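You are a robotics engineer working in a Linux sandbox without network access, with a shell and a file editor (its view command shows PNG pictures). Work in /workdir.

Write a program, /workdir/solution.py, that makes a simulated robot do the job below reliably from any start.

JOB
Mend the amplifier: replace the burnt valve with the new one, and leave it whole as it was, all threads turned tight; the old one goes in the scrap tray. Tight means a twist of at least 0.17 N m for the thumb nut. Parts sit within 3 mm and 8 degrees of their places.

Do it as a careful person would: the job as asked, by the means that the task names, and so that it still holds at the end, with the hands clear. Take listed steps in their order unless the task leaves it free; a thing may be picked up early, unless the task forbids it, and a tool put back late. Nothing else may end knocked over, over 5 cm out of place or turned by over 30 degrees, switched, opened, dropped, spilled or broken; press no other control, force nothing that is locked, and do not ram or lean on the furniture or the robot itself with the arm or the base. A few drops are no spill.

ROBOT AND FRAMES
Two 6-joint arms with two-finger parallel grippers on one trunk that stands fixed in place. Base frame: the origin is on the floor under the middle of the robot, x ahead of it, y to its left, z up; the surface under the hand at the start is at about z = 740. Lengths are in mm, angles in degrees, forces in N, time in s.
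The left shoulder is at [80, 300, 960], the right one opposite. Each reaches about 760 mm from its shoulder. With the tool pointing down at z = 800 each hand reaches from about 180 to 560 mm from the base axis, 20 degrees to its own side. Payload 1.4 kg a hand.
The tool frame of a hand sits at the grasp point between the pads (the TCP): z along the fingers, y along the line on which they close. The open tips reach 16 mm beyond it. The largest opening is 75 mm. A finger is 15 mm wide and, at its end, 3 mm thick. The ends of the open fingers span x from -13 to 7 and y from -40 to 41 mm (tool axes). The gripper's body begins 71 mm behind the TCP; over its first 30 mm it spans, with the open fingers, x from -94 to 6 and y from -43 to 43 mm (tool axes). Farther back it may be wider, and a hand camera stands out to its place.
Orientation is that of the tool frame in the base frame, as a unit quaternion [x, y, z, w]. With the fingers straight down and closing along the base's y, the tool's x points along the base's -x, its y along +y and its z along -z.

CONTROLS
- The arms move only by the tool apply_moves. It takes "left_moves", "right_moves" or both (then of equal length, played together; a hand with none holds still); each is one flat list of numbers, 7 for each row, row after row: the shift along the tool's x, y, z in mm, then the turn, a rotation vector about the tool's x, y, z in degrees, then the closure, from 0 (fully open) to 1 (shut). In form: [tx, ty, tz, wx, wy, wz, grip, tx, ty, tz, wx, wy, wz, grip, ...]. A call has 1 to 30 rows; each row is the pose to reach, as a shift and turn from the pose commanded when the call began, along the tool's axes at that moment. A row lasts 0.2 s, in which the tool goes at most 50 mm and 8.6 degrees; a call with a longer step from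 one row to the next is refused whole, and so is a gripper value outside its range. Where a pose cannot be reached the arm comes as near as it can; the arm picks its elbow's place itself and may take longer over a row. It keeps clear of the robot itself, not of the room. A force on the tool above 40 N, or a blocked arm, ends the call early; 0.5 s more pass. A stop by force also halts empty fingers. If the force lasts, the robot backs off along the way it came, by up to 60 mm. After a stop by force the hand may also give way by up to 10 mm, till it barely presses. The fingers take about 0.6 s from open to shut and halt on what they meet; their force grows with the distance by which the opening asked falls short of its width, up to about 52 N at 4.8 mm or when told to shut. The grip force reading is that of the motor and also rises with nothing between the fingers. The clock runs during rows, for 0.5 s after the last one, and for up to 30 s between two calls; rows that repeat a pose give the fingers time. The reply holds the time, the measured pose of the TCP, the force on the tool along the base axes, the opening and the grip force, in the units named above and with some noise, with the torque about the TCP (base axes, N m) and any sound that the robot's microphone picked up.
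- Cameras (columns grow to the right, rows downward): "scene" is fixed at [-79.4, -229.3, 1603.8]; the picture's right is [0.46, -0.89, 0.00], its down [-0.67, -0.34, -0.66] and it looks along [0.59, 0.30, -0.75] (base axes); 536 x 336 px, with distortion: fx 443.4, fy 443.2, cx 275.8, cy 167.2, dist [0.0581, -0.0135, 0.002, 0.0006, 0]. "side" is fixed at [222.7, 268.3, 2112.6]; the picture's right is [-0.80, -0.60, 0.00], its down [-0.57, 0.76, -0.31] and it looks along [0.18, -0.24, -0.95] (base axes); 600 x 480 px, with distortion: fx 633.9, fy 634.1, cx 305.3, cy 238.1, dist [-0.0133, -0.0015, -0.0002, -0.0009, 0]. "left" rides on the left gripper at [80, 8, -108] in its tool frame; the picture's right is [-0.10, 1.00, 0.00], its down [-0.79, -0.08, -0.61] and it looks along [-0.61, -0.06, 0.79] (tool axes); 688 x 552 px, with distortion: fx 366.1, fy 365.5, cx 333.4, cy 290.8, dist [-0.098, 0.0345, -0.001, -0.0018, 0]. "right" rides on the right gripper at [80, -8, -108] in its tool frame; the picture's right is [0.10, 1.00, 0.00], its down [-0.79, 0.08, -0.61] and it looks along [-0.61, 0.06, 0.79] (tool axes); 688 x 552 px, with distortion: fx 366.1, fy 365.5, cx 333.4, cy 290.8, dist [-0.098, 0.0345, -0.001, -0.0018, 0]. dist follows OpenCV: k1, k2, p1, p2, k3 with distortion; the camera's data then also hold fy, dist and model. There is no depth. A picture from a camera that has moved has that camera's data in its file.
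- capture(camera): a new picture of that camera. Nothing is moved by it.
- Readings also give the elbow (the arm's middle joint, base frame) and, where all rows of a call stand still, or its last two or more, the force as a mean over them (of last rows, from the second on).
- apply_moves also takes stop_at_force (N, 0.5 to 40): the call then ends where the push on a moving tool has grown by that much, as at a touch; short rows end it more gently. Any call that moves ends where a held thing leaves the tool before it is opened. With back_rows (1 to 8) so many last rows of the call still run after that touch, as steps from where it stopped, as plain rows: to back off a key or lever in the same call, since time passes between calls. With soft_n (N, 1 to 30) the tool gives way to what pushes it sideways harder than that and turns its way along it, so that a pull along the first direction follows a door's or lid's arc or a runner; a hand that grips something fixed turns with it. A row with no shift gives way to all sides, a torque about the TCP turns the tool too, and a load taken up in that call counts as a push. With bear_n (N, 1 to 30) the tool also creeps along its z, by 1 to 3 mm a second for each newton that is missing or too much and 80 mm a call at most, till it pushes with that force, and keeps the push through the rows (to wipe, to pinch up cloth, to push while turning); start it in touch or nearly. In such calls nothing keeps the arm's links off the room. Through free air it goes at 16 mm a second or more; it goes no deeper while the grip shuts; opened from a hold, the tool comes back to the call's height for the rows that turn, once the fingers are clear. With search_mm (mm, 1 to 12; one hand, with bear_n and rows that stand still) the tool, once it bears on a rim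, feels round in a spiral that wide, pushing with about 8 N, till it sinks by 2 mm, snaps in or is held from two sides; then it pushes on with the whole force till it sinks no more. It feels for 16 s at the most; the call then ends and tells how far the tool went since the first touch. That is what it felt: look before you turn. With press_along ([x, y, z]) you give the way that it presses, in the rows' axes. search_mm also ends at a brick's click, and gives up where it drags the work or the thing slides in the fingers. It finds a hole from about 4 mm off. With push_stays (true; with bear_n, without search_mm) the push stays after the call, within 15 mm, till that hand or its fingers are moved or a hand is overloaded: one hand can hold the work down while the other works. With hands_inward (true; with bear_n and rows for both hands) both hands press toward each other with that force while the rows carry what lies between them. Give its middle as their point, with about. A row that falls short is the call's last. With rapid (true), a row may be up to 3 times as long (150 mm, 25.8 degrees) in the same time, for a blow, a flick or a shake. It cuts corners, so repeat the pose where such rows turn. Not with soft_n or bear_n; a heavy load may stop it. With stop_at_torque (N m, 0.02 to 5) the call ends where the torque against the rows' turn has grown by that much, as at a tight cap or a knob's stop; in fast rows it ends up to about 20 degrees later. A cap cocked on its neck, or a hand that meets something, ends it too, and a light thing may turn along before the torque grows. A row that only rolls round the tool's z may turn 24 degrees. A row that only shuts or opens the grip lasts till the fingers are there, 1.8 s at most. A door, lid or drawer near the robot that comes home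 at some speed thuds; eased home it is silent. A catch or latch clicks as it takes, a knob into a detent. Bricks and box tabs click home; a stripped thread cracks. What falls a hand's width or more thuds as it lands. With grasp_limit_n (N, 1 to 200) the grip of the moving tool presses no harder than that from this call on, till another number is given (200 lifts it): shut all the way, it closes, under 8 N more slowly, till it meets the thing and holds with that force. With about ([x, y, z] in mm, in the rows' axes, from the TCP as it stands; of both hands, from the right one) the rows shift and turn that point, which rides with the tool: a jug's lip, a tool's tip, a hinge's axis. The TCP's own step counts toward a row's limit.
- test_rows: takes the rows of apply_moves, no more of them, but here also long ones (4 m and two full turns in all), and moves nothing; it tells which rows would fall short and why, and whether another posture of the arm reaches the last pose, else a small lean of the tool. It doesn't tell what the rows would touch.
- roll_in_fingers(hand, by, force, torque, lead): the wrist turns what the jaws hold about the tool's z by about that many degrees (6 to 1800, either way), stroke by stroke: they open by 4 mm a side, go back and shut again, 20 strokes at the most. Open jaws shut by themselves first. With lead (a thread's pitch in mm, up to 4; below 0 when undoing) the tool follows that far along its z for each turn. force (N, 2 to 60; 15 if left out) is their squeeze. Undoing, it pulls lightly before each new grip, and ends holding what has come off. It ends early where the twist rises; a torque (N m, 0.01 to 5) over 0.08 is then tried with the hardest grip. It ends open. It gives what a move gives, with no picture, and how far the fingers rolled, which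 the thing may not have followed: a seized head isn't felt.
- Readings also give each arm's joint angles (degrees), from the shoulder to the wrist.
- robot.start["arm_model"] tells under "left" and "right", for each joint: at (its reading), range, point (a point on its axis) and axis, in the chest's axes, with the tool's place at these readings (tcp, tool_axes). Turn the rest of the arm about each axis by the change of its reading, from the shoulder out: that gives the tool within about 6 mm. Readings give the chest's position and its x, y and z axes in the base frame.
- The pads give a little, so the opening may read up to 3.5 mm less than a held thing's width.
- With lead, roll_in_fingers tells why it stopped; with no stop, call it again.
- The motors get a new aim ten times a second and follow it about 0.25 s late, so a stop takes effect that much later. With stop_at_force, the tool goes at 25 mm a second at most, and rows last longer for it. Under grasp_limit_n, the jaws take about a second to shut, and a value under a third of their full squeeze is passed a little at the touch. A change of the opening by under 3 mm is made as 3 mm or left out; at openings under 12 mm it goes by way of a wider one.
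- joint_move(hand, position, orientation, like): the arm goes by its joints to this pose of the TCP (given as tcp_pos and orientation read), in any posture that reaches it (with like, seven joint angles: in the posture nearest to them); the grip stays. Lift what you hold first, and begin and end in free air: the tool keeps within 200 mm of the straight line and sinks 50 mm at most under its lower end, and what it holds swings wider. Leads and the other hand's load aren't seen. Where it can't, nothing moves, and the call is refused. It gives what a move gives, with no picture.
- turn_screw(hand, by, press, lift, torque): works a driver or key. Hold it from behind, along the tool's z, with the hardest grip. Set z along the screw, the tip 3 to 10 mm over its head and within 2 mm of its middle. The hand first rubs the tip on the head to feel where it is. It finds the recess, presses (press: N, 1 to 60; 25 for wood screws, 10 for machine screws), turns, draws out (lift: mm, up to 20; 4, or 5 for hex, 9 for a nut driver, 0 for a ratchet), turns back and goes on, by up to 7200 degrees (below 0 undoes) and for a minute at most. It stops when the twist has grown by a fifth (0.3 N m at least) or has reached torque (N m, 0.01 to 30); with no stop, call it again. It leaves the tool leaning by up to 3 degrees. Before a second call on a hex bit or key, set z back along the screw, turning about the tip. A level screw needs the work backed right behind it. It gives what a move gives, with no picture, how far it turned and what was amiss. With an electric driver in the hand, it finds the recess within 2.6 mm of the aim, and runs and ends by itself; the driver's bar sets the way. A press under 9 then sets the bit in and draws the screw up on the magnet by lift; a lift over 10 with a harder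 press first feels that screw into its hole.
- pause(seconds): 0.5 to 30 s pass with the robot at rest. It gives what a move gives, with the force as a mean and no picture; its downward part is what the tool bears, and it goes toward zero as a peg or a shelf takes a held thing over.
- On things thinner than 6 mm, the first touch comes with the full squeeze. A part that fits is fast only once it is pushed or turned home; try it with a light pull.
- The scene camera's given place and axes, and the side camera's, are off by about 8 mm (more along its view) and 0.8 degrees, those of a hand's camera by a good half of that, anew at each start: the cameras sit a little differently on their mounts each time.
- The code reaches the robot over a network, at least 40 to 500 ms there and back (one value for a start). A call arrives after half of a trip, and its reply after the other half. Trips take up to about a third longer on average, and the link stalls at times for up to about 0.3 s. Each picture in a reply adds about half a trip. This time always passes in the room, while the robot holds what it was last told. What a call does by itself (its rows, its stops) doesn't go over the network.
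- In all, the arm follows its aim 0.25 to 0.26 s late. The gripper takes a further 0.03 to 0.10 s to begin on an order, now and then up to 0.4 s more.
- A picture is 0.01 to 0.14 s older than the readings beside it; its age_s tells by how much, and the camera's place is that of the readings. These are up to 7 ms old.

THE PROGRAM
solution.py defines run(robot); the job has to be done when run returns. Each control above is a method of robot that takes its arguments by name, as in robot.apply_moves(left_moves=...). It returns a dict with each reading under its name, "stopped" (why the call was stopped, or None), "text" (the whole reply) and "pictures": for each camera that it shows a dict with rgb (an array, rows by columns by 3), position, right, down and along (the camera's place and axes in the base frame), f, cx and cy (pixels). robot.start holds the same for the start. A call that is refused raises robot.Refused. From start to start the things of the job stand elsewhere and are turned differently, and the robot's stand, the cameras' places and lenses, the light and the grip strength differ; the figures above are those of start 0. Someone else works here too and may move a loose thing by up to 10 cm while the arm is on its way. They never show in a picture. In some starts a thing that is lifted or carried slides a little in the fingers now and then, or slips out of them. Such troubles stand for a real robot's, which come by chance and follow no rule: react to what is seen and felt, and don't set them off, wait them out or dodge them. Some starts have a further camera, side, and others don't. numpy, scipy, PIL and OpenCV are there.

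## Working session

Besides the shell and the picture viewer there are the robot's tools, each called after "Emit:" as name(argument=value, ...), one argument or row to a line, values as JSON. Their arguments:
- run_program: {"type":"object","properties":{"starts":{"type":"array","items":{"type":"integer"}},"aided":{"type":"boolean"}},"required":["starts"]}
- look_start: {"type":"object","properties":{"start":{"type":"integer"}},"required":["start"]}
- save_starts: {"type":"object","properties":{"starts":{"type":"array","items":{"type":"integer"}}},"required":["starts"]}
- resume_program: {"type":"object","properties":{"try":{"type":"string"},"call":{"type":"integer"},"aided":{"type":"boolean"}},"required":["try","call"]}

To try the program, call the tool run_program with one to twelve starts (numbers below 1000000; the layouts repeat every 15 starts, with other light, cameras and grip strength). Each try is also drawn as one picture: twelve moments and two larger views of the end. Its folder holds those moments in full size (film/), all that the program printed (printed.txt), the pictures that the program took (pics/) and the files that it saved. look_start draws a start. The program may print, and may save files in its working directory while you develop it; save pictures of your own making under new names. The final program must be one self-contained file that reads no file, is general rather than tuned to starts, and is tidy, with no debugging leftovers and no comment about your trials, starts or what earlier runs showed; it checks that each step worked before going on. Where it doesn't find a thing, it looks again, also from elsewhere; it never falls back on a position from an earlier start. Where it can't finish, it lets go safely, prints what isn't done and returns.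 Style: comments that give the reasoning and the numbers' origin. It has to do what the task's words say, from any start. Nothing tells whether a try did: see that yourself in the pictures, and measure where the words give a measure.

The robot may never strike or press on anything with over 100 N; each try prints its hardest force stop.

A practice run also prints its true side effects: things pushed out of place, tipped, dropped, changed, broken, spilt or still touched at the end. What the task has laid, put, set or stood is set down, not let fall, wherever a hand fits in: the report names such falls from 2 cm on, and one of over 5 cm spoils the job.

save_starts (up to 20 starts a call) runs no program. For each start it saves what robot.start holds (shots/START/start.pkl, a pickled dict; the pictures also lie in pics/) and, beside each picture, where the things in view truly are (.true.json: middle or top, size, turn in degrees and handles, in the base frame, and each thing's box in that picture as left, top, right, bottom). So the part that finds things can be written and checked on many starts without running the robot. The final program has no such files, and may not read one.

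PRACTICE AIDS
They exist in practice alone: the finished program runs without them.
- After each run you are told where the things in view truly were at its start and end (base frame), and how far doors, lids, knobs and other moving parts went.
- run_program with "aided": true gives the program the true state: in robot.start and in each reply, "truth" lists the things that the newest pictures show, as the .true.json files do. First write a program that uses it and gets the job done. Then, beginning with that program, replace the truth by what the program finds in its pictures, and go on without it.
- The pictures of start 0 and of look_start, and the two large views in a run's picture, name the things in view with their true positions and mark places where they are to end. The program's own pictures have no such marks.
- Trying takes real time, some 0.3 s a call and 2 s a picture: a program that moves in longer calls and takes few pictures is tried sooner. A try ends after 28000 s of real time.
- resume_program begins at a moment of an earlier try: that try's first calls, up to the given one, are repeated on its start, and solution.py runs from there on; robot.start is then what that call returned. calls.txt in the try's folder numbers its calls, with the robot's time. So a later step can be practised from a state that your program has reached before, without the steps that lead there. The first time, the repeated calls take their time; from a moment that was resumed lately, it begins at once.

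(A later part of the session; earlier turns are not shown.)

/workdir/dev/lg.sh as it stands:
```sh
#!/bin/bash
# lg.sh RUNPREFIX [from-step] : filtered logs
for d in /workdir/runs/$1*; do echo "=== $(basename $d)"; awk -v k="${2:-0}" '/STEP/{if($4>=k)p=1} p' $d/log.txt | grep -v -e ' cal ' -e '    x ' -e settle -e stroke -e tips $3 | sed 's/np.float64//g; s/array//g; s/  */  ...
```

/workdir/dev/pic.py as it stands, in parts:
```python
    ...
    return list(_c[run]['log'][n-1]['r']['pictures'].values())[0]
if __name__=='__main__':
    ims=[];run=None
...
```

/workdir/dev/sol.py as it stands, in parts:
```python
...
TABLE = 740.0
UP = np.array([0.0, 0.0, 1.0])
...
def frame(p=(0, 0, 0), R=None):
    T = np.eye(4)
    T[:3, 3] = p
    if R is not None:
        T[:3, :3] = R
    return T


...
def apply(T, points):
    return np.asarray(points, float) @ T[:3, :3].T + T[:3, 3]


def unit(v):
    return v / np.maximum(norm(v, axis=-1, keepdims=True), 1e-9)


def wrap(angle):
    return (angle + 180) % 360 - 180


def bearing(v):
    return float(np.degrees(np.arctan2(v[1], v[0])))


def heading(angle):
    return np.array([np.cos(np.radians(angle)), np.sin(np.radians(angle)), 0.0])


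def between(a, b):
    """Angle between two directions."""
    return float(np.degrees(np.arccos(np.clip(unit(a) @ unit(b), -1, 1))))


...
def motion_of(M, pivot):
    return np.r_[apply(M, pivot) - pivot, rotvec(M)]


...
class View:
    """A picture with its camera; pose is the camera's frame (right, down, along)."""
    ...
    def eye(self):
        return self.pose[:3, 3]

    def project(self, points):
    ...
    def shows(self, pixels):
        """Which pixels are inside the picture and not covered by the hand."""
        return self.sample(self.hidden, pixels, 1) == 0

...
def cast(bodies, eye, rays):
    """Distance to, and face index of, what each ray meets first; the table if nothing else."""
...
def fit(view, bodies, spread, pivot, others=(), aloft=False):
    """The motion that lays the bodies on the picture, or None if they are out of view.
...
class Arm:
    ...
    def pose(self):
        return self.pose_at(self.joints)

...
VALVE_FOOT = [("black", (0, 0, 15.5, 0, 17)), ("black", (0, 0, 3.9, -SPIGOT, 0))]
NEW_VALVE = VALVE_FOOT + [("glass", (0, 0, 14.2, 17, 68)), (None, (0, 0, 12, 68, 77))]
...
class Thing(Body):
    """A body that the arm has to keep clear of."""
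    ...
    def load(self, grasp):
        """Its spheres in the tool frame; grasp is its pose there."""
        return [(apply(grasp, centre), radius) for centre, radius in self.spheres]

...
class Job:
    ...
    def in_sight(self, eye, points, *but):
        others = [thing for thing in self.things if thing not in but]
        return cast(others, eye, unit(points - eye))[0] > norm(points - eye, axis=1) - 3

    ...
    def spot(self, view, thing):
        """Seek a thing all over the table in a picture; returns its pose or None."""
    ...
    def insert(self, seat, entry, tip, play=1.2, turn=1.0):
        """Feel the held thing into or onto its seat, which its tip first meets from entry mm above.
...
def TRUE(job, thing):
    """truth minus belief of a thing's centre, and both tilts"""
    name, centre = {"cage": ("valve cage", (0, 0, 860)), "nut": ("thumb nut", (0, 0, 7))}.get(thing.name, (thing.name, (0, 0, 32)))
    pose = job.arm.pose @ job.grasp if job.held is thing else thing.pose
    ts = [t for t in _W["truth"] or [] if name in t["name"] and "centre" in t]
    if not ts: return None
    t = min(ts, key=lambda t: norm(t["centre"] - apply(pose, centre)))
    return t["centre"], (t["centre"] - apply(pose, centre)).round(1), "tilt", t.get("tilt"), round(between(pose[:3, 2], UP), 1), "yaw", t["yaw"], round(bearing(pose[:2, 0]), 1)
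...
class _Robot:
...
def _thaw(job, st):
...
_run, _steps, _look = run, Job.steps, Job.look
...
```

```bash
cd /workdir && W=170 dev/lg.sh 031_start6 8 "-e EVENT -e down" | head -70; cat dev/zz.py
```

```text
=== 031_start6
[268 754s] STEP 8 fitting the new valve call 268 real 1526.83
[271 759s] match new valve (0.29, 57, ([ 2.19, -1.64, 0.33, 0.04, -0.02, 0. ]), 3.2)
[271 759s] line 227 0.04 116 False
[273 762s] match new valve (0.36, 68, ([-1.25, 4.28, 0.43, -0.01, -0.04, 0. ]), 8.2)
[273 762s] line 345 0.01 116 True
[273 762s] turn -159.4 -60.0 0.6
[277 770s] match new valve (0.29, 54, ([ 0.45, 1.11, 0.05, -0.01, -0.04, 0. ]), 1.4)
[281 778s] grip new valve 27.5
[283 786s] lower [ -0.09 -2.98 -0.32 -0.1 -0.37 -60.27] [1.5, 0.7, 7.2] ([536.0, -27.0, 792.0], ([-7.5, 0.6, -0.7]), 'tilt', 1, 0.5, 'yaw', 92.0, 38.7)
[289 797s] match new valve (0.32, 56, ([-1.98, -2.8 , -0.11, 0.06, -0.03, 0. ]), 6.1)
[289 797s] line 0 0.0 116 False
[291 800s] match new valve (0.35, 69, ([ 0.17, 1.53, 0.18, 0.03, -0.01, 0. ]), 2.7)
[291 800s] line 0 -0.0 116 False
[291 800s] turn -123.35 -60.0 0.56
[295 807s] match new valve (0.33, 62, ([ 0.82, 0.93, 0.04, -0.01, -0.05, 0. ]), 1.2)
[299 815s] grip new valve 27.8
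[301 823s] lower [ 0.47 -2.63 -0.41 -0.22 -0.02 -60.14] [2.3, 2.3, 7.2] ([536.0, -27.0, 792.0], ([-7.3, 0.7, -0.7]), 'tilt', 1, 0.4, 'yaw', 32.0, 2.8)
[307 835s] match new valve (0.38, 70, ([-1.7 , -2.78, -0.18, 0.04, -0.04, 0. ]), 5.9)
[307 835s] line 258 0.01 116 True
[309 837s] match new valve (0.31, 61, ([ 0.35, 1.14, 0.11, 0.02, -0.01, 0. ]), 2.1)
[309 837s] line 0 0.0 116 False
[309 837s] turn -88.38 -48.38 0.41
[313 844s] match new valve (0.32, 63, ([ 0.58, 3.71, 0.33, -0.04, -0.08, 0. ]), 5.2)
[316 850s] grip new valve 28.5
[318 858s] lower [ 2.1 -3.62 -1.25 0.03 -0.56 -48.63] [1.9, 1.3, 6.7] ([536.0, -26.0, 792.0], ([-7.8, 0.6, -0.1]), 'tilt', 1, 0.9, 'yaw', -16.0, -20.7)
[324 870s] match new valve (0.27, 54, ([-0.4 , -3.51, 0.04, 0.02, -0.02, 0. ]), 7.3)
[324 870s] line 302 0.02 116 True
[324 870s] turn -63.99 -63.99 0.49
[328 877s] match new valve (0.32, 61, ([ 1.06, 1.31, 0.17, -0.02, -0.05, 0. ]), 1.7)
[336 892s] grip new valve 28.2
[338 900s] lower [ 0.29 -2.47 -1.78 0.47 0.1 -64.21] [1.5, 1.0, 7.2] ([536.0, -27.0, 792.0], ([-6.8, 0.9, 0.2]), 'tilt', 1, 0.5, 'yaw', -81.0, -60.7)
[341 905s] TROUBLE no grip on the new valve that brings its line to the dot ['fit_valve', 'pick_standing_valve']
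[347 916s] match new valve (0.3, 58, ([-0.37, -2.03, -0.07, 0.07, 0.01, 0. ]), 4.0)
[347 916s] line 338 1.1 116 True
[347 916s] line noted ([536.0, -27.0, 792.0], ([-6.2, 0.5, -1.5]), 'tilt', 0, 0.5, 'yaw', -81.0, -82.8)
[347 916s] hold new valve 0.83 (([-2.33, -5.24, 61.93]), ([ 0.2 , 0.46, -0.87]))
[351 924s] match new valve (0.31, 45, ([ 0.62, 1.01, -0.11, -0.01, -0.03, 0. ]), 1.9)
[354 930s] grip new valve 26.6
[356 933s] match new valve (0.42, 40, ([-0.75, 0.19, 0.37, -0.46, -1.48, -0.01]), 1.1)
[356 933s] truth ([535.0, -28.0, 816.0], ([-7.2, -1.2, -0.7]), 'tilt', 0, 0.3, 'yaw', -81.0, -82.8)
[360 943s] match new valve (0.28, 48, ([-0.5 , 1.04, 0.56, -1.29, -0.92, -0. ]), 0.8)
[360 943s] truth ([428.0, -169.0, 856.0], ([-4.9, 1.7, 0.3]), 'tilt', 1, 0.4, 'yaw', -133.0, -135.1)
[360 943s] line 3 1.64 116 True
[360 943s] line noted ([428.0, -169.0, 856.0], ([-4.9, 1.7, 0.3]), 'tilt', 1, 0.4, 'yaw', -133.0, -135.1)
[360 943s] match chassis (0.29, 277, ([-0.44, -0.11, 0.51, -0.18, 0.16, 0.08]), 0.7)
[368 958s] peck [0. 0.] [ 0.07 0.14 14.39] [ 0.02 0.12 12.62] [ 0.01 0.12 12.27] [-0.18 0.31 -0.09] ([423.0, -172.0, 845.0], ([-5.4, 1.4, 1.2]), 'tilt', 0, 0.6, 'yaw', -1
[374 969s] peck [-0.48 -1.24] [-0.2 -1.47 14.72] [-0.39 -1.57 12.76] [-0.48 -1.62 12.36] [-0.27 -0.11 0.23] ([423.0, -174.0, 845.0], ([-4.6, 1.1, 1.1]), 'tilt', 0, 0.5, '
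[379 978s] peck [1.59 0.05] [ 1.36 0.34 12.79] [1.92 1.01 7.18] [2.03 1.07 0.12] [0.03 0.34 0.46] ([425.0, -171.0, 832.0], ([-5.4, 1.6, 0.4]), 'tilt', 0, 0.5, 'yaw', -136
[381 981s] push 8 [ 1.75 1.35 -0.86 0.12 0.39 0.45] [0.9, 1.4, 15.2] 26.6 ([425.0, -171.0, 832.0], ([-5.1, 1.4, 1.4]), 'tilt', 0, 0.6, 'yaw', -136.0, -134.8)
[382 983s] push 15 [ 1.4 2.06 -2.2 0.28 0.5 0.44] [0.1, 1.6, 21.2] 26.6 ([425.0, -171.0, 832.0], ([-4.8, 0.7, 2.7]), 'tilt', 0, 0.7, 'yaw', -136.0, -134.8)
[383 986s] TEXT apply_moves ['heard: snap']
[383 986s] push 20 [-0.17 1.29 -4.25 0.19 0.69 0.44] [-2.2, 0.0, 25.2] 26.6 ([425.0, -170.0, 831.0], ([-3.4, 2.5, 3.7]), 'tilt', 0, 0.8, 'yaw', -136.0, -134.8)
[386 990s] STEP 9 putting back the cage call 386 real 1655.04
[386 990s] hold cage 0.78 (([ 4.73, -0. , 922.2 ]), ([-0.5 , 0. , -0.87]))
[389 997s] match chassis (0.31, 124, ([ 0.76, 1.59, 0.1 , 0.1 , 0.05, -0.12]), 1.7)
[392 1001s] match cage (0.49, 185, ([ 1.15, -0.74, 0.13, 0.27, -0.29, -0.19]), 1.6)
[399 1014s] grip cage 9.6
[402 1024s] match cage (0.61, 177, ([-0.22, 0.14, 0.29, 0.4 , -0.03, -0.28]), 1.1)
[402 1024s] truth ([422.0, -172.0, 982.0], ([-6.3, 0.1, 0.2]), 'tilt', 1, 0.9, 'yaw', -136.0, -135.7)
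[404 1029s] match cage (0.62, 171, ([-0.24, 0.06, 0.34, 0.43, -0.06, -0.29]), 1.1)
[404 1029s] truth ([423.0, -171.0, 887.0], ([-6.3, 0. , 1.1]), 'tilt', 1, 0.8, 'yaw', -136.0, -135.6)
[408 1037s] peck [0. 0.] [ 0.38 -0.01 19.27] [-1.04 -0.42 12.51] [-2.32 -1.31 0.91] [-0.13 1.11 0.08] ([424.0, -170.0, 861.0], ([-4.5, 0.9, -0. ]), 'tilt', 0, 1.2, 'yaw',
[409 1039s] lower [-19.79 -3.79 -0.19 -0.15 1.12 0.07] [0.7, -1.1, 10.2] ([424.0, -170.0, 860.0], ([-4.4, 1. , 0.3]), 'tilt', 0, 1.2, 'yaw', -135.0, -135.3)
[413 1044s] match cage (0.62, 203, ([-1.59, -0.24, -0.08, 0.04, -0.11, 0.09]), 2.5)
[413 1044s] cage on ([424.0, -170.0, 860.0], ([-7.4, -0.5, -0.1]), 'tilt', 0, 0.1, 'yaw', -135.0, -135.4)
[413 1044s] STEP 10 screwing on a nut call 413 real 1688.39
[416 1048s] match nut (0.39, 38, ([-1.44, -0.82, -0.05, 0. , -0.01, 0. ]), 2.1)
[424 1063s] grip nut 22.7
[428 1070s] match nut (0.4, 33, ([-2.37, -0.31, 1.41, 0.63, -2.17, 0. ]), 1.0)
"""zz.py DIR[:from[-to]] ... -> v/a.png of the zoomed debug pictures"""
import sys,glob,cv2,numpy as np
ims=[]
for a in sys.argv[1:]:
    d,*r=a.split(':');d='/workdir/'+(d if d=='off' else 'runs/'+d)
    for f in sorted(glob.glob(d+'/dbg/z*.jpg')):
        n=int(f.split('/z')[-1][:4]);ok=not r
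        for part in (r[0].split(',') if r else []):
            lo,*hi=part.split('-');ok|=int(lo)<=n<=int((hi or [lo])[0] or 9999)
        if ok: ims.append(cv2.imread(f))
c=4 if len(ims)<=12 else 5
if c==5: ims=[cv2.resize(i,(380,380),interpolation=cv2.INTER_AREA) for i in ims[:20]]
c=min(c,len(ims))
while len(ims)%c: ims.append(0*ims[0])
cv2.imwrite('/workdir/v/a.png',np.vstack([np.hstack(ims[i:i+c]) for i in range(0,len(ims),c)]))
```

```bash
cd /workdir && python dev/zz.py 031_start0:76 031_start3:59 031_start1:289 031_start8:267 031_start11:82,92 && cp v/a.png v/b.png && python - <<'E'
import cv2,glob,numpy as np
fs=glob.glob('/workdir/runs/031_start1/dbg/0296*tray*')+glob.glob('/workdir/runs/031_start8/dbg/0274*tray*')
cv2.imwrite('/workdir/v/a.png',np.hstack([cv2.imread(f) for f in fs]))
E
```

```text
(no output)
```

View /workdir/v/b.png

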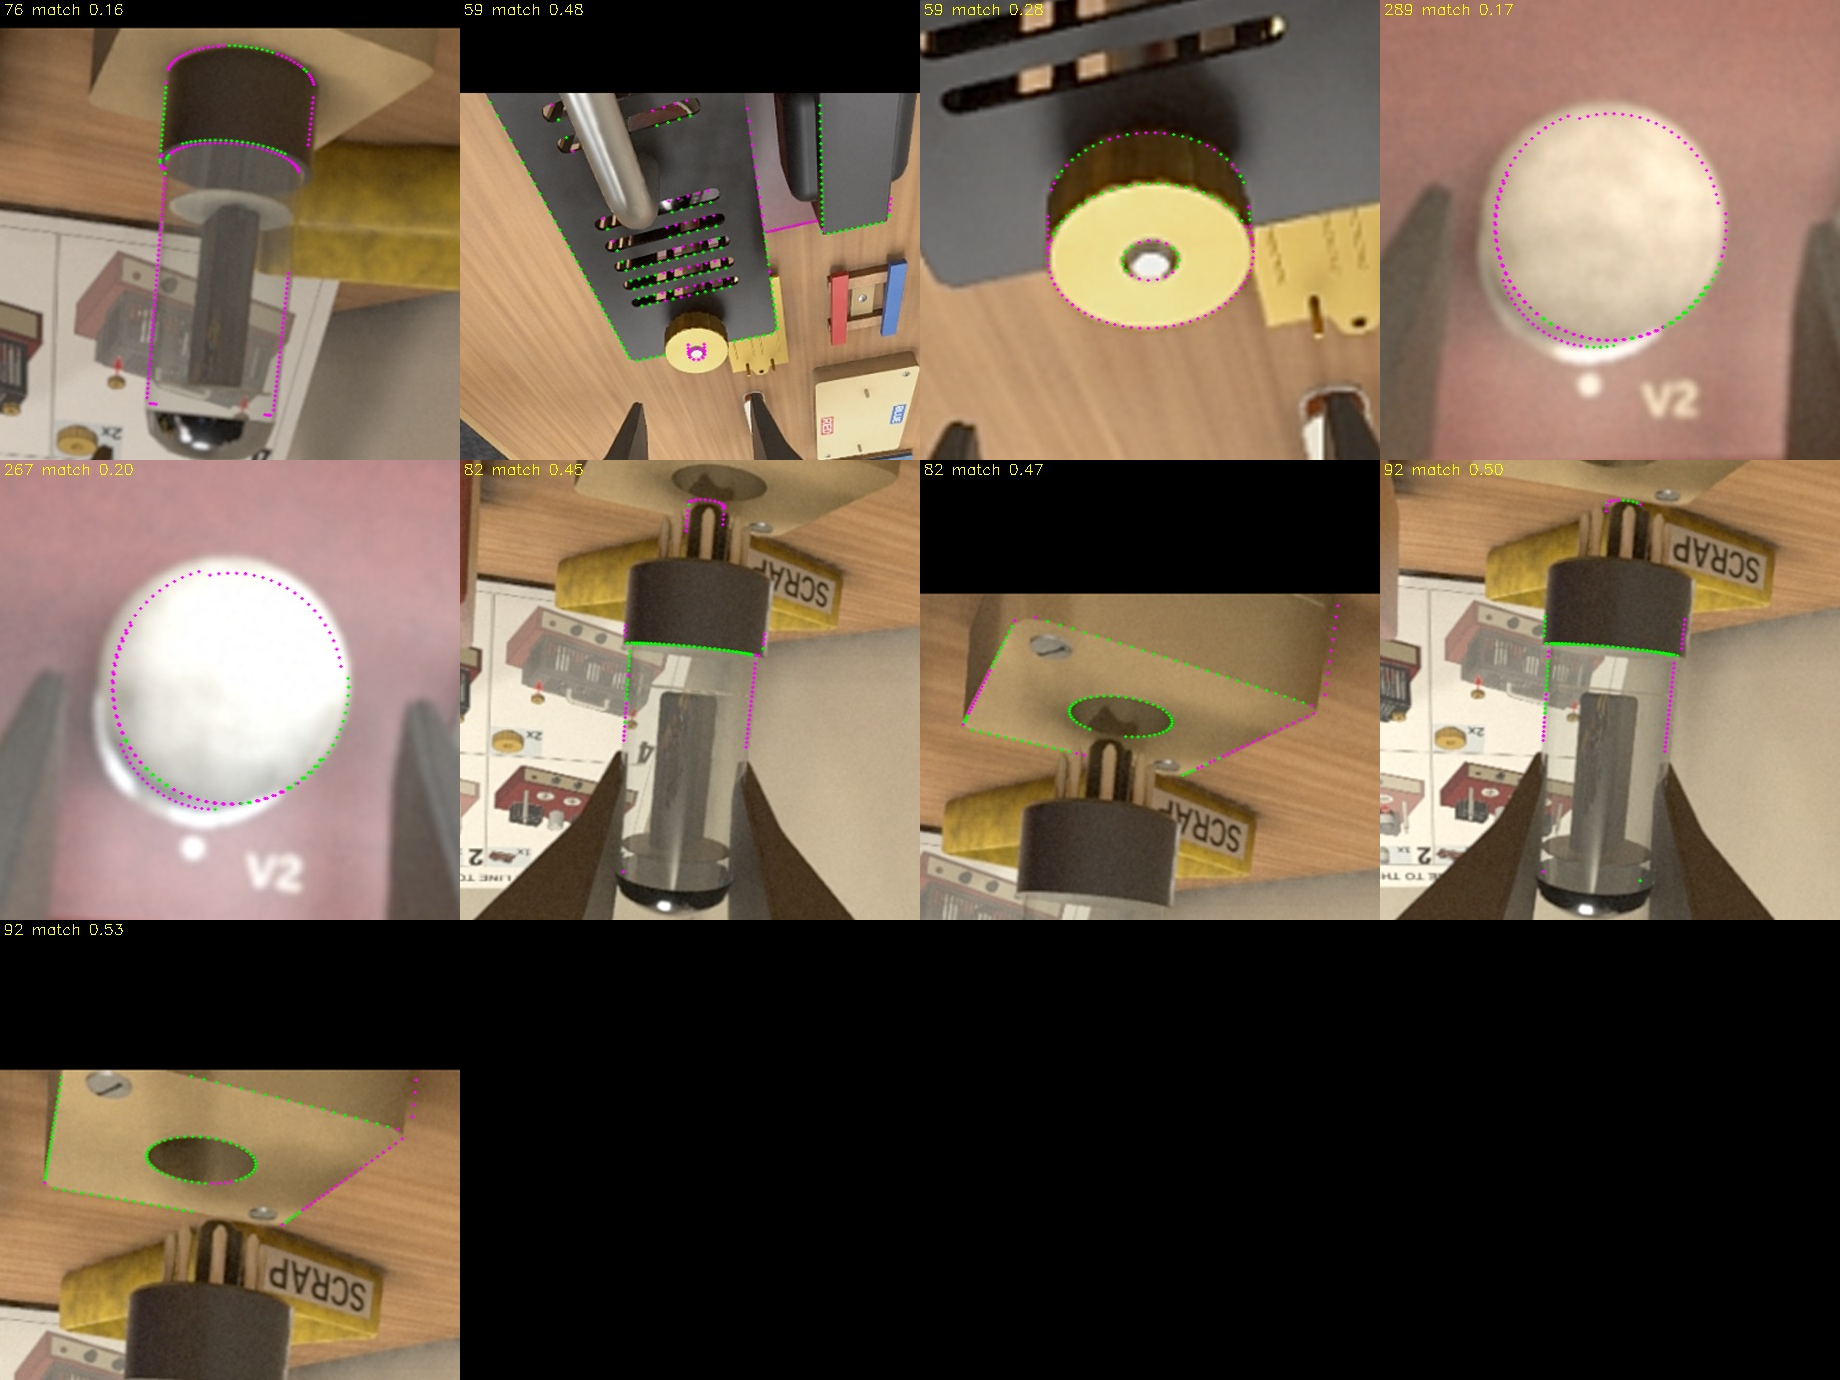

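View /workdir/v/a.png

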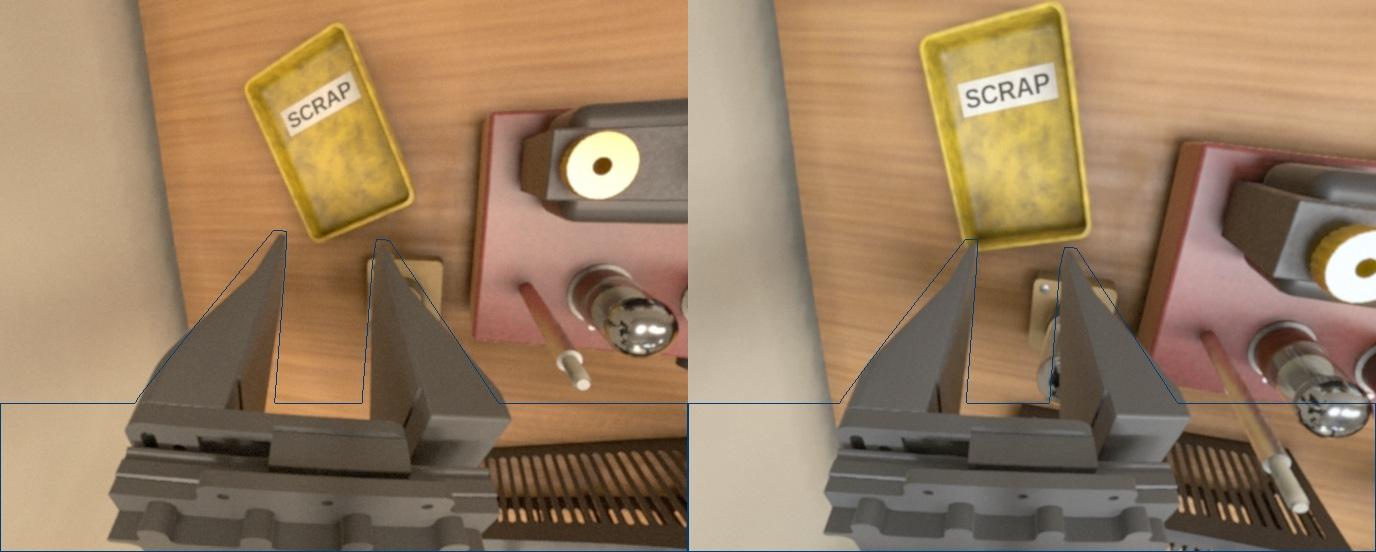

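```bash
cd /workdir && grep -e "EVENT moved" -e "EVENT fell" runs/031_*/log.txt | cut -c1-220 | head -20; grep "tray filled" runs/03*/log.txt; W=170 dev/lg.sh 031_start1 4 "-e EVENT" | head -24; W=170 dev/lg.sh 031_start8 2 "-e EVENT" | head -34
```

```text
runs/031_start1/log.txt:[296 860s]   tray filled 0.3 1995
runs/031_start6/log.txt:[268 754s]   tray filled 0.58 1995
runs/031_start8/log.txt:[274 786s]   tray filled 0.38 1995
=== 031_start1
[93 246s] STEP 4 taking off a nut call 93 real 1160.85
[97 254s] match cage (0.48, 169, ([-1.06, -0.12, -0.52, -0.08, 0.23, 0.08]), 2.5)
[97 254s] match nut (0.47, 59, ([-0.01, 0.08, 0.27, 0. , 0. , 0. ]), 0.2)
[162 492s] match nut (0.46, 39, ([-0.1 , 0.41, -1.99, 0.25, -0. , 0. ]), 2.6)
[162 492s] truth ([350.0, -242.0, 932.0], ([-5.8, 1.1, -2.3]), 'tilt', 1, 0.1, 'yaw', 27.0, 0.0)
[164 496s] match nut (0.53, 32, ([-0.3 , -0.4 , -1.34, 0.1 , -0.18, -0. ]), 2.8)
[164 496s] truth ([543.0, -153.0, 891.0], ([-5.9, 1.3, -3.1]), 'tilt', 1, 0.1, 'yaw', -23.0, -50.0)
[168 505s] lower [-0.7 -0.1 2.02 -0.04 0.02 -0.03] [5.6, 2.3, 10.2] ([543.0, -153.0, 865.0], ([-6. , 1.1, -1.5]), 'tilt', 1, 0.0, 'yaw', -23.0, -50.0)
[169 507s] lower [-0.73 -0.18 1.77 -0.04 -0.05 -0.04] [4.9, 0.8, 9.7] ([543.0, -153.0, 865.0], ([-5.9, 1.2, -1.3]), 'tilt', 1, 0.1, 'yaw', -23.0, -50.0)
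[173 512s] match nut (0.45, 43, ([ 0.12, 0.85, -0.09, 0. , -0.01, 0. ]), 1.1)
[173 512s] parked ([544.0, -153.0, 865.0], ([-5.1, 0.4, -1.2]), 'tilt', 0, 0.1, 'yaw', -23.0, -50.0)
[173 512s] STEP 5 taking off a nut call 173 real 1336.92
[177 520s] match cage (0.45, 183, ([ 0.51, -0.37, 0.88, -0.01, -0.03, -0.07]), 1.3)
[177 520s] match nut (0.45, 59, ([-0.14, -0.02, -0. , 0. , 0. , 0. ]), 0.2)
[250 765s] match nut (0.53, 44, ([-0.15, -1.37, -1.12, 1.3 , -0.05, -0. ]), 3.2)
[250 765s] truth ([496.0, -100.0, 932.0], ([-6.3, -2.5, -1.6]), 'tilt', 0, 0.2, 'yaw', -88.0, -0.0)
[253 770s] match nut (0.44, 28, ([-1.71, -1.88, -0.35, 1.39, -1.26, -0.01]), 3.6)
[253 770s] truth ([509.0, -190.0, 890.0], ([-6.9, -1.7, -1.1]), 'tilt', 1, 0.7, 'yaw', -128.0, -40.1)
[256 777s] lower [-0.09 -1.07 1.39 -0.21 0.21 -0.06] [3.3, -1.1, 9.9] ([510.0, -190.0, 865.0], ([-7.2, -2.3, -0.9]), 'tilt', 0, 0.3, 'yaw', -128.0, -40.1)
[260 782s] match nut (0.43, 54, ([-1.16, -1.75, -0.03, 0.02, -0.01, 0. ]), 2.6)
[260 782s] parked ([510.0, -190.0, 865.0], ([-6. , -0.5, -0.9]), 'tilt', 0, 0.3, 'yaw', -128.0, -40.1)
[260 782s] STEP 6 taking off the cage call 260 real 1507.95
[263 790s] cage places [60.36 43.51 24.36]
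=== 031_start8
[26 95s] STEP 2 finding the loose parts call 26 real 1107.87
[28 102s] spot stand (([-182.81, -22.67]), -180, (0.33))
[28 102s] spot new valve (([-182.24, -67.36]), -178, (0.29))
[30 107s] tray 644.58 -78.94 [ 86.16 131.91] 59.6 11123.66
[30 107s] STEP 3 standing the new valve call 30 real 1115.71
[32 110s] spot new valve (([-190.96, -69.89]), -178, (0.26))
[32 110s] hold new valve -9.0 False
[32 110s] hold new valve -0.06 (([-11.26, 6.5 , 3.44]), ([ 0.84, -0.48, 0.26]))
[35 118s] match new valve (0.23, 51, ([ 0.14, -5.91, -0.18, 0.01, -0.01, 0.01]), 7.4)
[43 134s] grip new valve 30.4
[45 136s] match new valve (0.4, 66, ([-5.32, -3.13, 2.98, -0.02, 0.03, -0.45]), 2.7)
[45 136s] truth ([503.0, 2.0, 779.0], ([ 4.2, 7.8, -1. ]), 'tilt', 93, 91.9, 'yaw', -37.0, -134.0)
[48 142s] match new valve (0.4, 67, ([-0.87, -6.3 , 2.93, -0.12, 0. , -0.47]), 2.8)
[48 142s] truth ([312.0, -94.0, 785.0], ([12.5, 1.9, -1.4]), 'tilt', 93, 91.1, 'yaw', 14.0, -82.5)
[51 149s] lower [-0.65 -1.72 -0.86 -0.27 0.05 -0.13] [-2.4, -1.2, 10.7] ([313.0, -95.0, 755.0], ([13.5, 2.3, 0.7]), 'tilt', 92, 91.7, 'yaw', 13.0, -84.7)
[56 157s] spot new valve (([ 19.9 , -129.97]), -125, (0.31))
[56 157s] hold new valve 0.84 (([-8.1 , 0. , 55.57]), ([ 0.91, 0. , -0.42]))
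[59 163s] match new valve (0.33, 86, ([-1.3 , -0.84, -0.27, 0.02, 0. , -0.42]), 2.3)
[62 170s] grip new valve 27.7
[64 173s] match new valve (0.34, 69, ([-0.69, 0.08, 1.27, 0.63, 0.19, 0.5 ]), 1.1)
[64 173s] truth ([321.0, -94.0, 783.0], ([15.1, 9.4, -0.7]), 'tilt', 92, 91.7, 'yaw', 12.0, -87.0)
[68 184s] match new valve (0.49, 72, ([-0.25, -0.28, -0.1 , -0.62, 0.19, -0.05]), 1.3)
[68 184s] truth ([536.0, -26.0, 813.0], ([ 9.4, 11. , -0.9]), 'tilt', 1, 0.1, 'yaw', -152.0, -31.3)
[68 184s] match stand (0.42, 53, ([-0.16, -1.62, 0.96, -0.03, -0.07, -0.45]), 3.7)
[73 195s] peck [0. 0.] [ 0.07 0.26 15.28] [ 0.61 0.78 11.16] [-1.81 0.25 0.23] [-0.12 0.01 0.37] ([536.0, -27.0, 792.0], ([10.2, 11.1, -1.2]), 'tilt', 2, 0.1, 'yaw', -152
[74 197s] lower [-1.71 0.37 -0.29 -0.1 -0.01 0.37] [-2.5, -2.1, 4.9] ([536.0, -27.0, 792.0], ([10.2, 11.1, -0.7]), 'tilt', 2, 0.1, 'yaw', -152.0, -30.9)
[78 202s] match new valve (0.2, 46, ([ 0.28, -1. , 0.76, -0.02, -0. , 0. ]), 2.1)
[78 202s] STEP 4 taking off a nut call 78 real 1169.27
[82 210s] match cage (0.46, 175, ([-1.1 , 0.07, 0.2 , -0.11, 0.27, 0.11]), 2.2)
[82 210s] match nut (0.49, 63, ([0.09, 0.03, 0.25, 0. , 0. , 0. ]), 0.3)
[154 448s] match nut (0.5, 41, ([-0.16, 0.19, 0.35, 1.77, 0.22, 0.01]), 1.2)
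[154 448s] truth ([351.0, -243.0, 933.0], ([12.6, 10. , 0.5]), 'tilt', 1, 0.1, 'yaw', 29.0, -0.0)
[156 452s] match nut (0.56, 34, ([-0.06, 0.12, 0.62, 0.99, -0.99, 0.02]), 1.4)
```

```bash
cd /workdir && python dev/zz.py 031_start8:28,32,35,56,59 031_start0:27,35,51 031_start11:47 031_start7:32; ls runs/031_start8/dbg | head -40 | tr '\n' ' '
```

```text
0003_001_search.jpg 0004_002_search.jpg 0007_003_cal.jpg 0009_004_cal.jpg 0012_005_cal.jpg 0015_006_cal.jpg 0017_007_cal.jpg 0019_008_cal.jpg 0021_009_cal.jpg 0023_010_cal.jpg 0026_011_cal.jpg 0028_012_search.jpg 0028_013_search.jpg 0032_014_search.jpg 0035_015_match.jpg 0045_016_match.jpg 0048_017_match.jpg 0056_018_search.jpg 0059_019_match.jpg 0064_020_match.jpg 0068_021_match.jpg 0068_022_match.jpg 0078_023_match.jpg 0082_024_match.jpg 0082_025_match.jpg 0154_026_match.jpg 0156_027_match.jpg 0163_028_match.jpg 0167_029_match.jpg 0167_030_match.jpg 0226_031_match.jpg 0229_032_match.jpg 0238_033_match.jpg 0244_034_match.jpg 0253_035_match.jpg 0261_036_match.jpg 0267_037_match.jpg 0274_038_tray.jpg z0003_001.jpg z0004_002.jpg 
```

View /workdir/v/a.png

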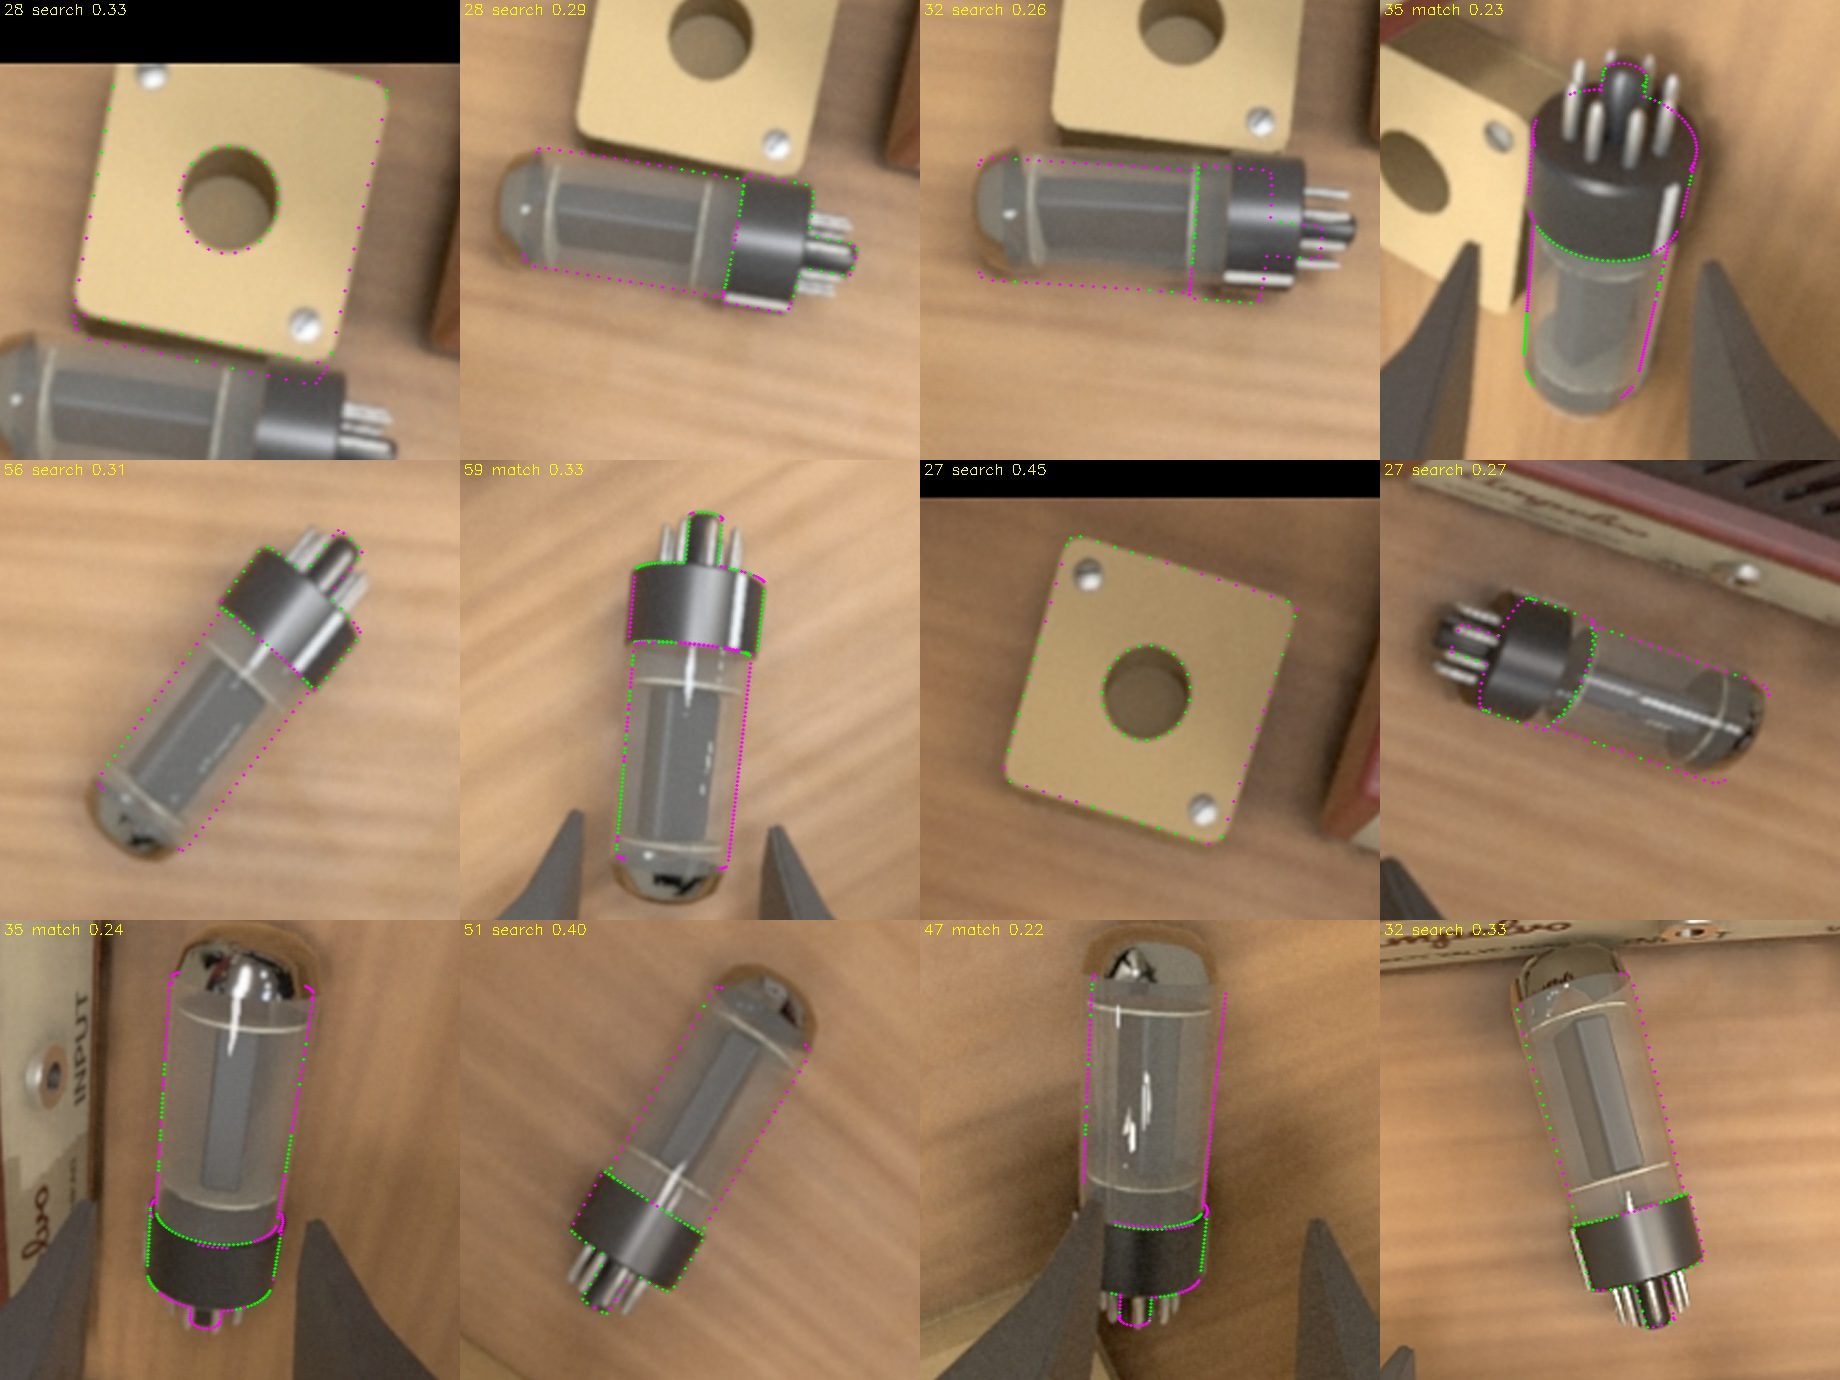

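```bash
cd /workdir && cat > dev/ds.py <<'E'
"""ds.py RUNGLOB... -> data/RUN.pkl : samples (picture, camera, things) at each Job.look"""
import sys,glob,os,pickle,numpy as np
sys.path.insert(0,'/workdir/dev');os.chdir('/workdir/off');import sol
from sol import *
os.makedirs('/workdir/data',exist_ok=True)
for d in sorted(sum((glob.glob('/workdir/runs/'+a) for a in sys.argv[1:]),[])):
    if not os.path.exists(d+'/log.pkl'): continue
    r=sol._Robot(None,os.path.basename(d));out=[]
    for f in sorted(glob.glob(d+'/state_c*.pkl'),key=lambda f:int(f.split('_c')[-1][:-4])):
        st=pickle.load(open(f,'rb'));job=Job(r);sol._thaw(job,st);n=st['n']
        try: v=sol._look(job)
        except BaseException as e: continue
        pic=r.old['log'][n]['r'];a=job.arm
        names={id(t):k for k,t in dict(chassis=job.chassis,cage=job.cage,stand=job.stand,tray=job.tray,old=job.old,new=job.new,nut0=job.nuts[0],nut1=job.nuts[1]).items()}
        out.append(dict(run=os.path.basename(d),n=n+1,k=st['k'],pic=pic['pictures'][a.hand],pose=v.pose,hidden=np.packbits(v.hidden),tool=a.pose,amp=job.amp,
          things={names[id(t)]:(t.name,t.pose) for t in job.things},held=job.held and names[id(job.held)],truth=pic.get('truth')))
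    pickle.dump(out,open('/workdir/data/%s.pkl'%os.path.basename(d),'wb'));print(d,len(out))
E
python dev/ds.py '030_*' '031_*' 2>&1 | tail -20; du -sh data runs; df -h . | tail -1
```

```text
/workdir/runs/030_start0 27
/workdir/runs/030_start12 49
/workdir/runs/030_start2 5
/workdir/runs/030_start4 32
/workdir/runs/030_start5 42
/workdir/runs/030_start9 26
/workdir/runs/031_start0 11
/workdir/runs/031_start1 27
/workdir/runs/031_start11 21
/workdir/runs/031_start3 8
/workdir/runs/031_start6 50
/workdir/runs/031_start7 8
/workdir/runs/031_start8 27
379M	data
2.7G	runs
/dev/vda        252G  4.6G   77G   6% /
```

```bash
cd /workdir && cat > dev/eq.py <<'E'
"""eq.py [filter] : true / false match quality by category"""
import sys,glob,os,pickle,numpy as np,collections,multiprocessing as mp
sys.path.insert(0,'/workdir/dev');os.chdir('/workdir/off');import sol
from sol import *
cv2.setNumThreads(1)
flt=sys.argv[1] if sys.argv[1:] else ''
def load(s):
    v=View(s['pic']);v.pose=s['pose'];v.hidden=np.unpackbits(s['hidden']).reshape(v.height,v.width);return v
def one(f):
    out=[];rng=np.random.default_rng(1)
    for s in pickle.load(open(f,'rb')):
        ts={k:Thing(*x) for k,x in s['things'].items()};v=None
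        for k,t in ts.items():
            if k in('tray','chassis','cage'): continue
            mid=apply(t.pose,t.middle);held=s['held']==k
            if 'valve' in t.name: st='held' if held else 'lying' if between(t.pose[:3,2],UP)>45 else 'standing'
            elif t.name=='nut': st='held' if held else 'stud' if mid[2]>885 else 'parked'
            else: st=''
            cat=t.name+' '+st
            if flt not in cat: continue
            v=v or load(s);others=[o for o in ts.values() if o is not t]
            def vis(m):
                p=v.project(m[None]);return v.shows(p)[0] and norm(m-v.eye)<290 and (p>40).all() and p[0,0]<v.width-40 and cast(others,v.eye,unit(m-v.eye)[None])[0][0]>norm(m-v.eye)-3
            if not vis(mid): continue
            def go(pose):
                t.pose=pose;m=apply(pose,t.middle)
                if held: f=fit(v,[t],np.kron(np.eye(2),s['tool'][:3,:3])*[3,.7,3,.7,4,.7],s['tool'][:3,3],others,aloft=True)
                else: f=fit(v,[t],np.diag([2,2,.8,.2,.2,2*(st=='lying')]),m,others)
                return (f.quality,f.support,motion_of(f.motion,m),f.shift) if f else (0,0,np.zeros(6),0)
            p0=t.pose;a=go(p0);nul=[]
            for _ in range(12):
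                d=heading(rng.uniform(0,360))*rng.uniform(32,70)
                if len(nul)<2 and vis(mid+d): nul.append(go(frame(d)@p0)[0])
            t.pose=p0;out.append((cat,s['run'],s['n'],a,nul))
    return out
if __name__=='__main__':
    res=sum(mp.Pool(2).map(one,sorted(glob.glob('/workdir/data/*.pkl')),1),[])
    pickle.dump(res,open('/workdir/off/eq.pkl','wb'))
    for cat in sorted({r[0] for r in res}):
        R=[r for r in res if r[0]==cat];q=np.array([r[3][0] for r in R]);n=np.array(sum((r[4] for r in R),[]))
        print('%-22s n=%3d true'%(cat,len(R)),np.percentile(q,[0,5,25,50]),'null',np.percentile(n,[50,90,97,100]) if len(n) else '',
              'worst',[r[1][2:].replace('_start','/')+':%d'%r[2] for r in sorted(R,key=lambda r:r[3][0])[:3]])
E
time python dev/eq.py
```

```text
burnt valve held       n= 12 true [0.23 0.26 0.42 0.46] null [0.05 0.1  0.18 0.2 ] worst ['0/9:259', '0/5:313', '1/6:256']
burnt valve lying      n=  9 true [0.   0.   0.03 0.09] null [0.04 0.12 0.19 0.23] worst ['0/5:327', '0/4:301', '0/4:299']
burnt valve standing   n= 10 true [0.2  0.2  0.22 0.24] null [0.03 0.07 0.08 0.08] worst ['1/8:267', '1/6:246', '0/5:305']
new valve held         n= 52 true [0.25 0.3  0.36 0.41] null [0.04 0.17 0.22 0.41] worst ['0/12:314', '1/11:57', '1/6:360']
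new valve lying        n= 51 true [0.22 0.24 0.29 0.33] null [0.01 0.04 0.06 0.16] worst ['1/11:47', '0/9:35', '1/8:35']
new valve standing     n= 61 true [0.12 0.13 0.23 0.29] null [0.02 0.07 0.13 0.16] worst ['1/8:263', '0/12:336', '1/1:285']
nut held               n= 37 true [0.38 0.4  0.46 0.51] null [0.05 0.11 0.21 0.35] worst ['0/5:409', '1/6:524', '1/6:428']
nut parked             n=103 true [0.24 0.3  0.39 0.45] null [0.02 0.1  0.16 0.48] worst ['0/12:300', '0/12:304', '0/9:220']
nut stud               n=  4 true [0.49 0.49 0.51 0.54] null [0.03 0.07 0.08 0.08] worst ['1/6:441', '1/6:542', '0/12:499']
stand                  n= 47 true [0.19 0.29 0.4  0.5 ] null [0.03 0.07 0.12 0.15] worst ['0/2:42', '1/8:35', '1/6:356']
real	1m10.799s
user	2m16.878s
sys	0m3.500s
```

```bash
cd /workdir && cat > dev/es.py <<'E'
"""es.py : spot() of the lying new valve against the truth, for model variants"""
import sys,glob,os,pickle,numpy as np,multiprocessing as mp
sys.path.insert(0,'/workdir/dev');from eq import *
F=VALVE_FOOT
VAR={'0':NEW_VALVE,
 '1':F+[("glass",(0,0,14.2,10,68)),(None,(0,0,12,68,77))],
 '2':F+[("glass",(0,0,14.2,10,68)),("glass",(0,0,12.5,60,72.5)),("glass",(0,0,9,60,76)),("glass",(0,0,4.5,60,78))],
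 '3':F+[("black",(0,0,6.5,27,59)),("glass",(0,0,13.5,63,69)),("glass",(0,0,11.5,64,73)),("glass",(0,0,7.5,64,77))],
 '4':F+[("glass",(0,0,14.2,10,68)),("glass",(0,0,12.5,60,72.5)),("glass",(0,0,9,60,76)),("glass",(0,0,4.5,60,78)),(None,(0,0,10,-11,-0.5))],
}
def one(f):
    out=[]
    for s in pickle.load(open(f,'rb')):
        tr={t['name']:t for t in s['truth'] or []}
        if 'new valve' not in tr or 'valve cage' not in tr or s['held'] or s['k']>3: continue
        c=np.array(tr['new valve']['centre'])
        if c[2]>760: continue
        c=c-(np.array(tr['valve cage']['centre'])-apply(s['amp'],(0,0,860)));v=load(s);p=v.project(c[None])
        if not(v.shows(p)[0] and (p>50).all() and p[0,0]<v.width-50 and norm(c-v.eye)<400): continue
        job=Job.__new__(Job);job.amp=job.room=s['amp'];job.ground=np.mgrid[-420:420:6,-360:230:6,TABLE:TABLE+1].reshape(3,-1).T
        job.things=[Thing(*x) for k,x in s['things'].items() if k!='new'];row={}
        if not job.in_sight(v.eye,c[None])[0]: continue
        for k in sys.argv[1]:
            t=Thing('new valve');t.solids=VAR[k];t.least=0;q=[]
            sol.LOG=lambda *a:q.append(a[2][2]) if a[2] else 0;sol.SHOW=lambda*a:0
            try: pose=job.spot(v,t)
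            except Trouble: pose=None
            row[k]=(q[0] if q else 0,None if pose is None else np.r_[((apply(pose,t.middle)-c)@pose[:3,:3])[[2,1]],wrap(bearing(pose[:2,2])-tr['new valve']['yaw']-82)])
        out.append((s['run'][2:].replace('_start','/')+':%d'%s['n'],row))
    return out
if __name__=='__main__':
    res=sum(mp.Pool(2).map(one,sorted(glob.glob('/workdir/data/*.pkl')),1),[])
    for k in sys.argv[1]:
        q=np.array([r[k][0] for _,r in res]);e=np.array([r[k][1] for _,r in res if r[k][1] is not None])
        print(k,len(res),'q',np.percentile(q,[0,10,50]),'missed',[n for n,r in res if r[k][1] is None],'med err',np.median(e,0),'p50,p90',np.percentile(abs(e[:,:2]),[50,90],axis=0).ravel(),
          'bad',[(n,r[k][1].round().tolist()) for n,r in res if r[k][1] is not None and norm(r[k][1][:2])>6])
E
time python dev/es.py 01234
```

```text
0 66 q [0.22 0.26 0.33] missed ['1/8:30'] med err [ 0.52 -1.01 -0.11] p50,p90 [1.81 1.79 4.66 3.38] bad [('1/11:29', [7.0, -3.0, 2.0]), ('1/11:33', [5.0, -4.0, 1.0]), ('1/11:47', [5.0, -5.0, -1.0]), ('1/11:69', [6.0, -1.0, 2.0]), ('1/8:32', [13.0, 1.0, -0.0]), ('1/8:35', [8.0, -3.0, 1.0])]
1 66 q [0.22 0.26 0.31] missed ['0/9:35', '1/8:32'] med err [ 0.42 -1.09 -0.29] p50,p90 [1.81 1.94 5.06 3.47] bad [('0/9:51', [-291.0, -261.0, 174.0]), ('1/11:29', [7.0, -3.0, 2.0]), ('1/11:33', [5.0, -4.0, 1.0]), ('1/11:47', [5.0, -4.0, -1.0]), ('1/11:69', [6.0, -1.0, 1.0]), ('1/6:30', [-6.0, -2.0, 0.0]), ('1/8:30', [11.0, 3.0, -1.0]), ('1/8:35', [8.0, -3.0, 1.0])]
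2 66 q [0.19 0.23 0.28] missed ['0/5:36', '0/9:35', '1/11:47', '1/6:30'] med err [ 0.48 -1.09 -0.1 ] p50,p90 [1.76 1.71 4.44 3.46] bad [('1/11:29', [7.0, -3.0, 2.0]), ('1/11:33', [5.0, -4.0, 1.0]), ('1/11:69', [6.0, -1.0, 2.0]), ('1/8:32', [5.0, -6.0, 1.0]), ('1/8:35', [8.0, -3.0, 1.0])]
3 66 q [0.06 0.17 0.26] missed ['0/0:31', '0/12:28', '0/12:34', '0/12:54', '0/2:27', '0/4:32', '0/5:36', '0/9:35', '0/9:55', '1/0:35', '1/1:36', '1/11:47', '1/6:30', '1/8:30', '1/8:32', '1/8:35'] med err [ 0.54 -0.49 -0.32] p50,p90 [1.69 1.81 3.9  3.33] bad [('1/11:29', [7.0, -3.0, 1.0]), ('1/11:33', [5.0, -4.0, -0.0]), ('1/11:69', [6.0, -1.0, 2.0])]
4 66 q [0.18 0.21 0.27] missed ['0/0:31', '0/5:36', '0/9:35', '1/0:54', '1/11:47', '1/3:29', '1/3:36', '1/6:30'] med err [ 0.59 -1.31 -0.14] p50,p90 [1.75 2.07 4.74 3.76] bad [('0/9:32', [215.0, -245.0, -109.0]), ('1/11:29', [7.0, -3.0, 2.0]), ('1/11:33', [5.0, -4.0, 1.0]), ('1/11:69', [6.0, -1.0, 2.0]), ('1/8:32', [5.0, -6.0, 1.0]), ('1/8:35', [8.0, -3.0, 0.0])]
real	3m37.464s
user	7m3.219s
sys	0m0.507s
```

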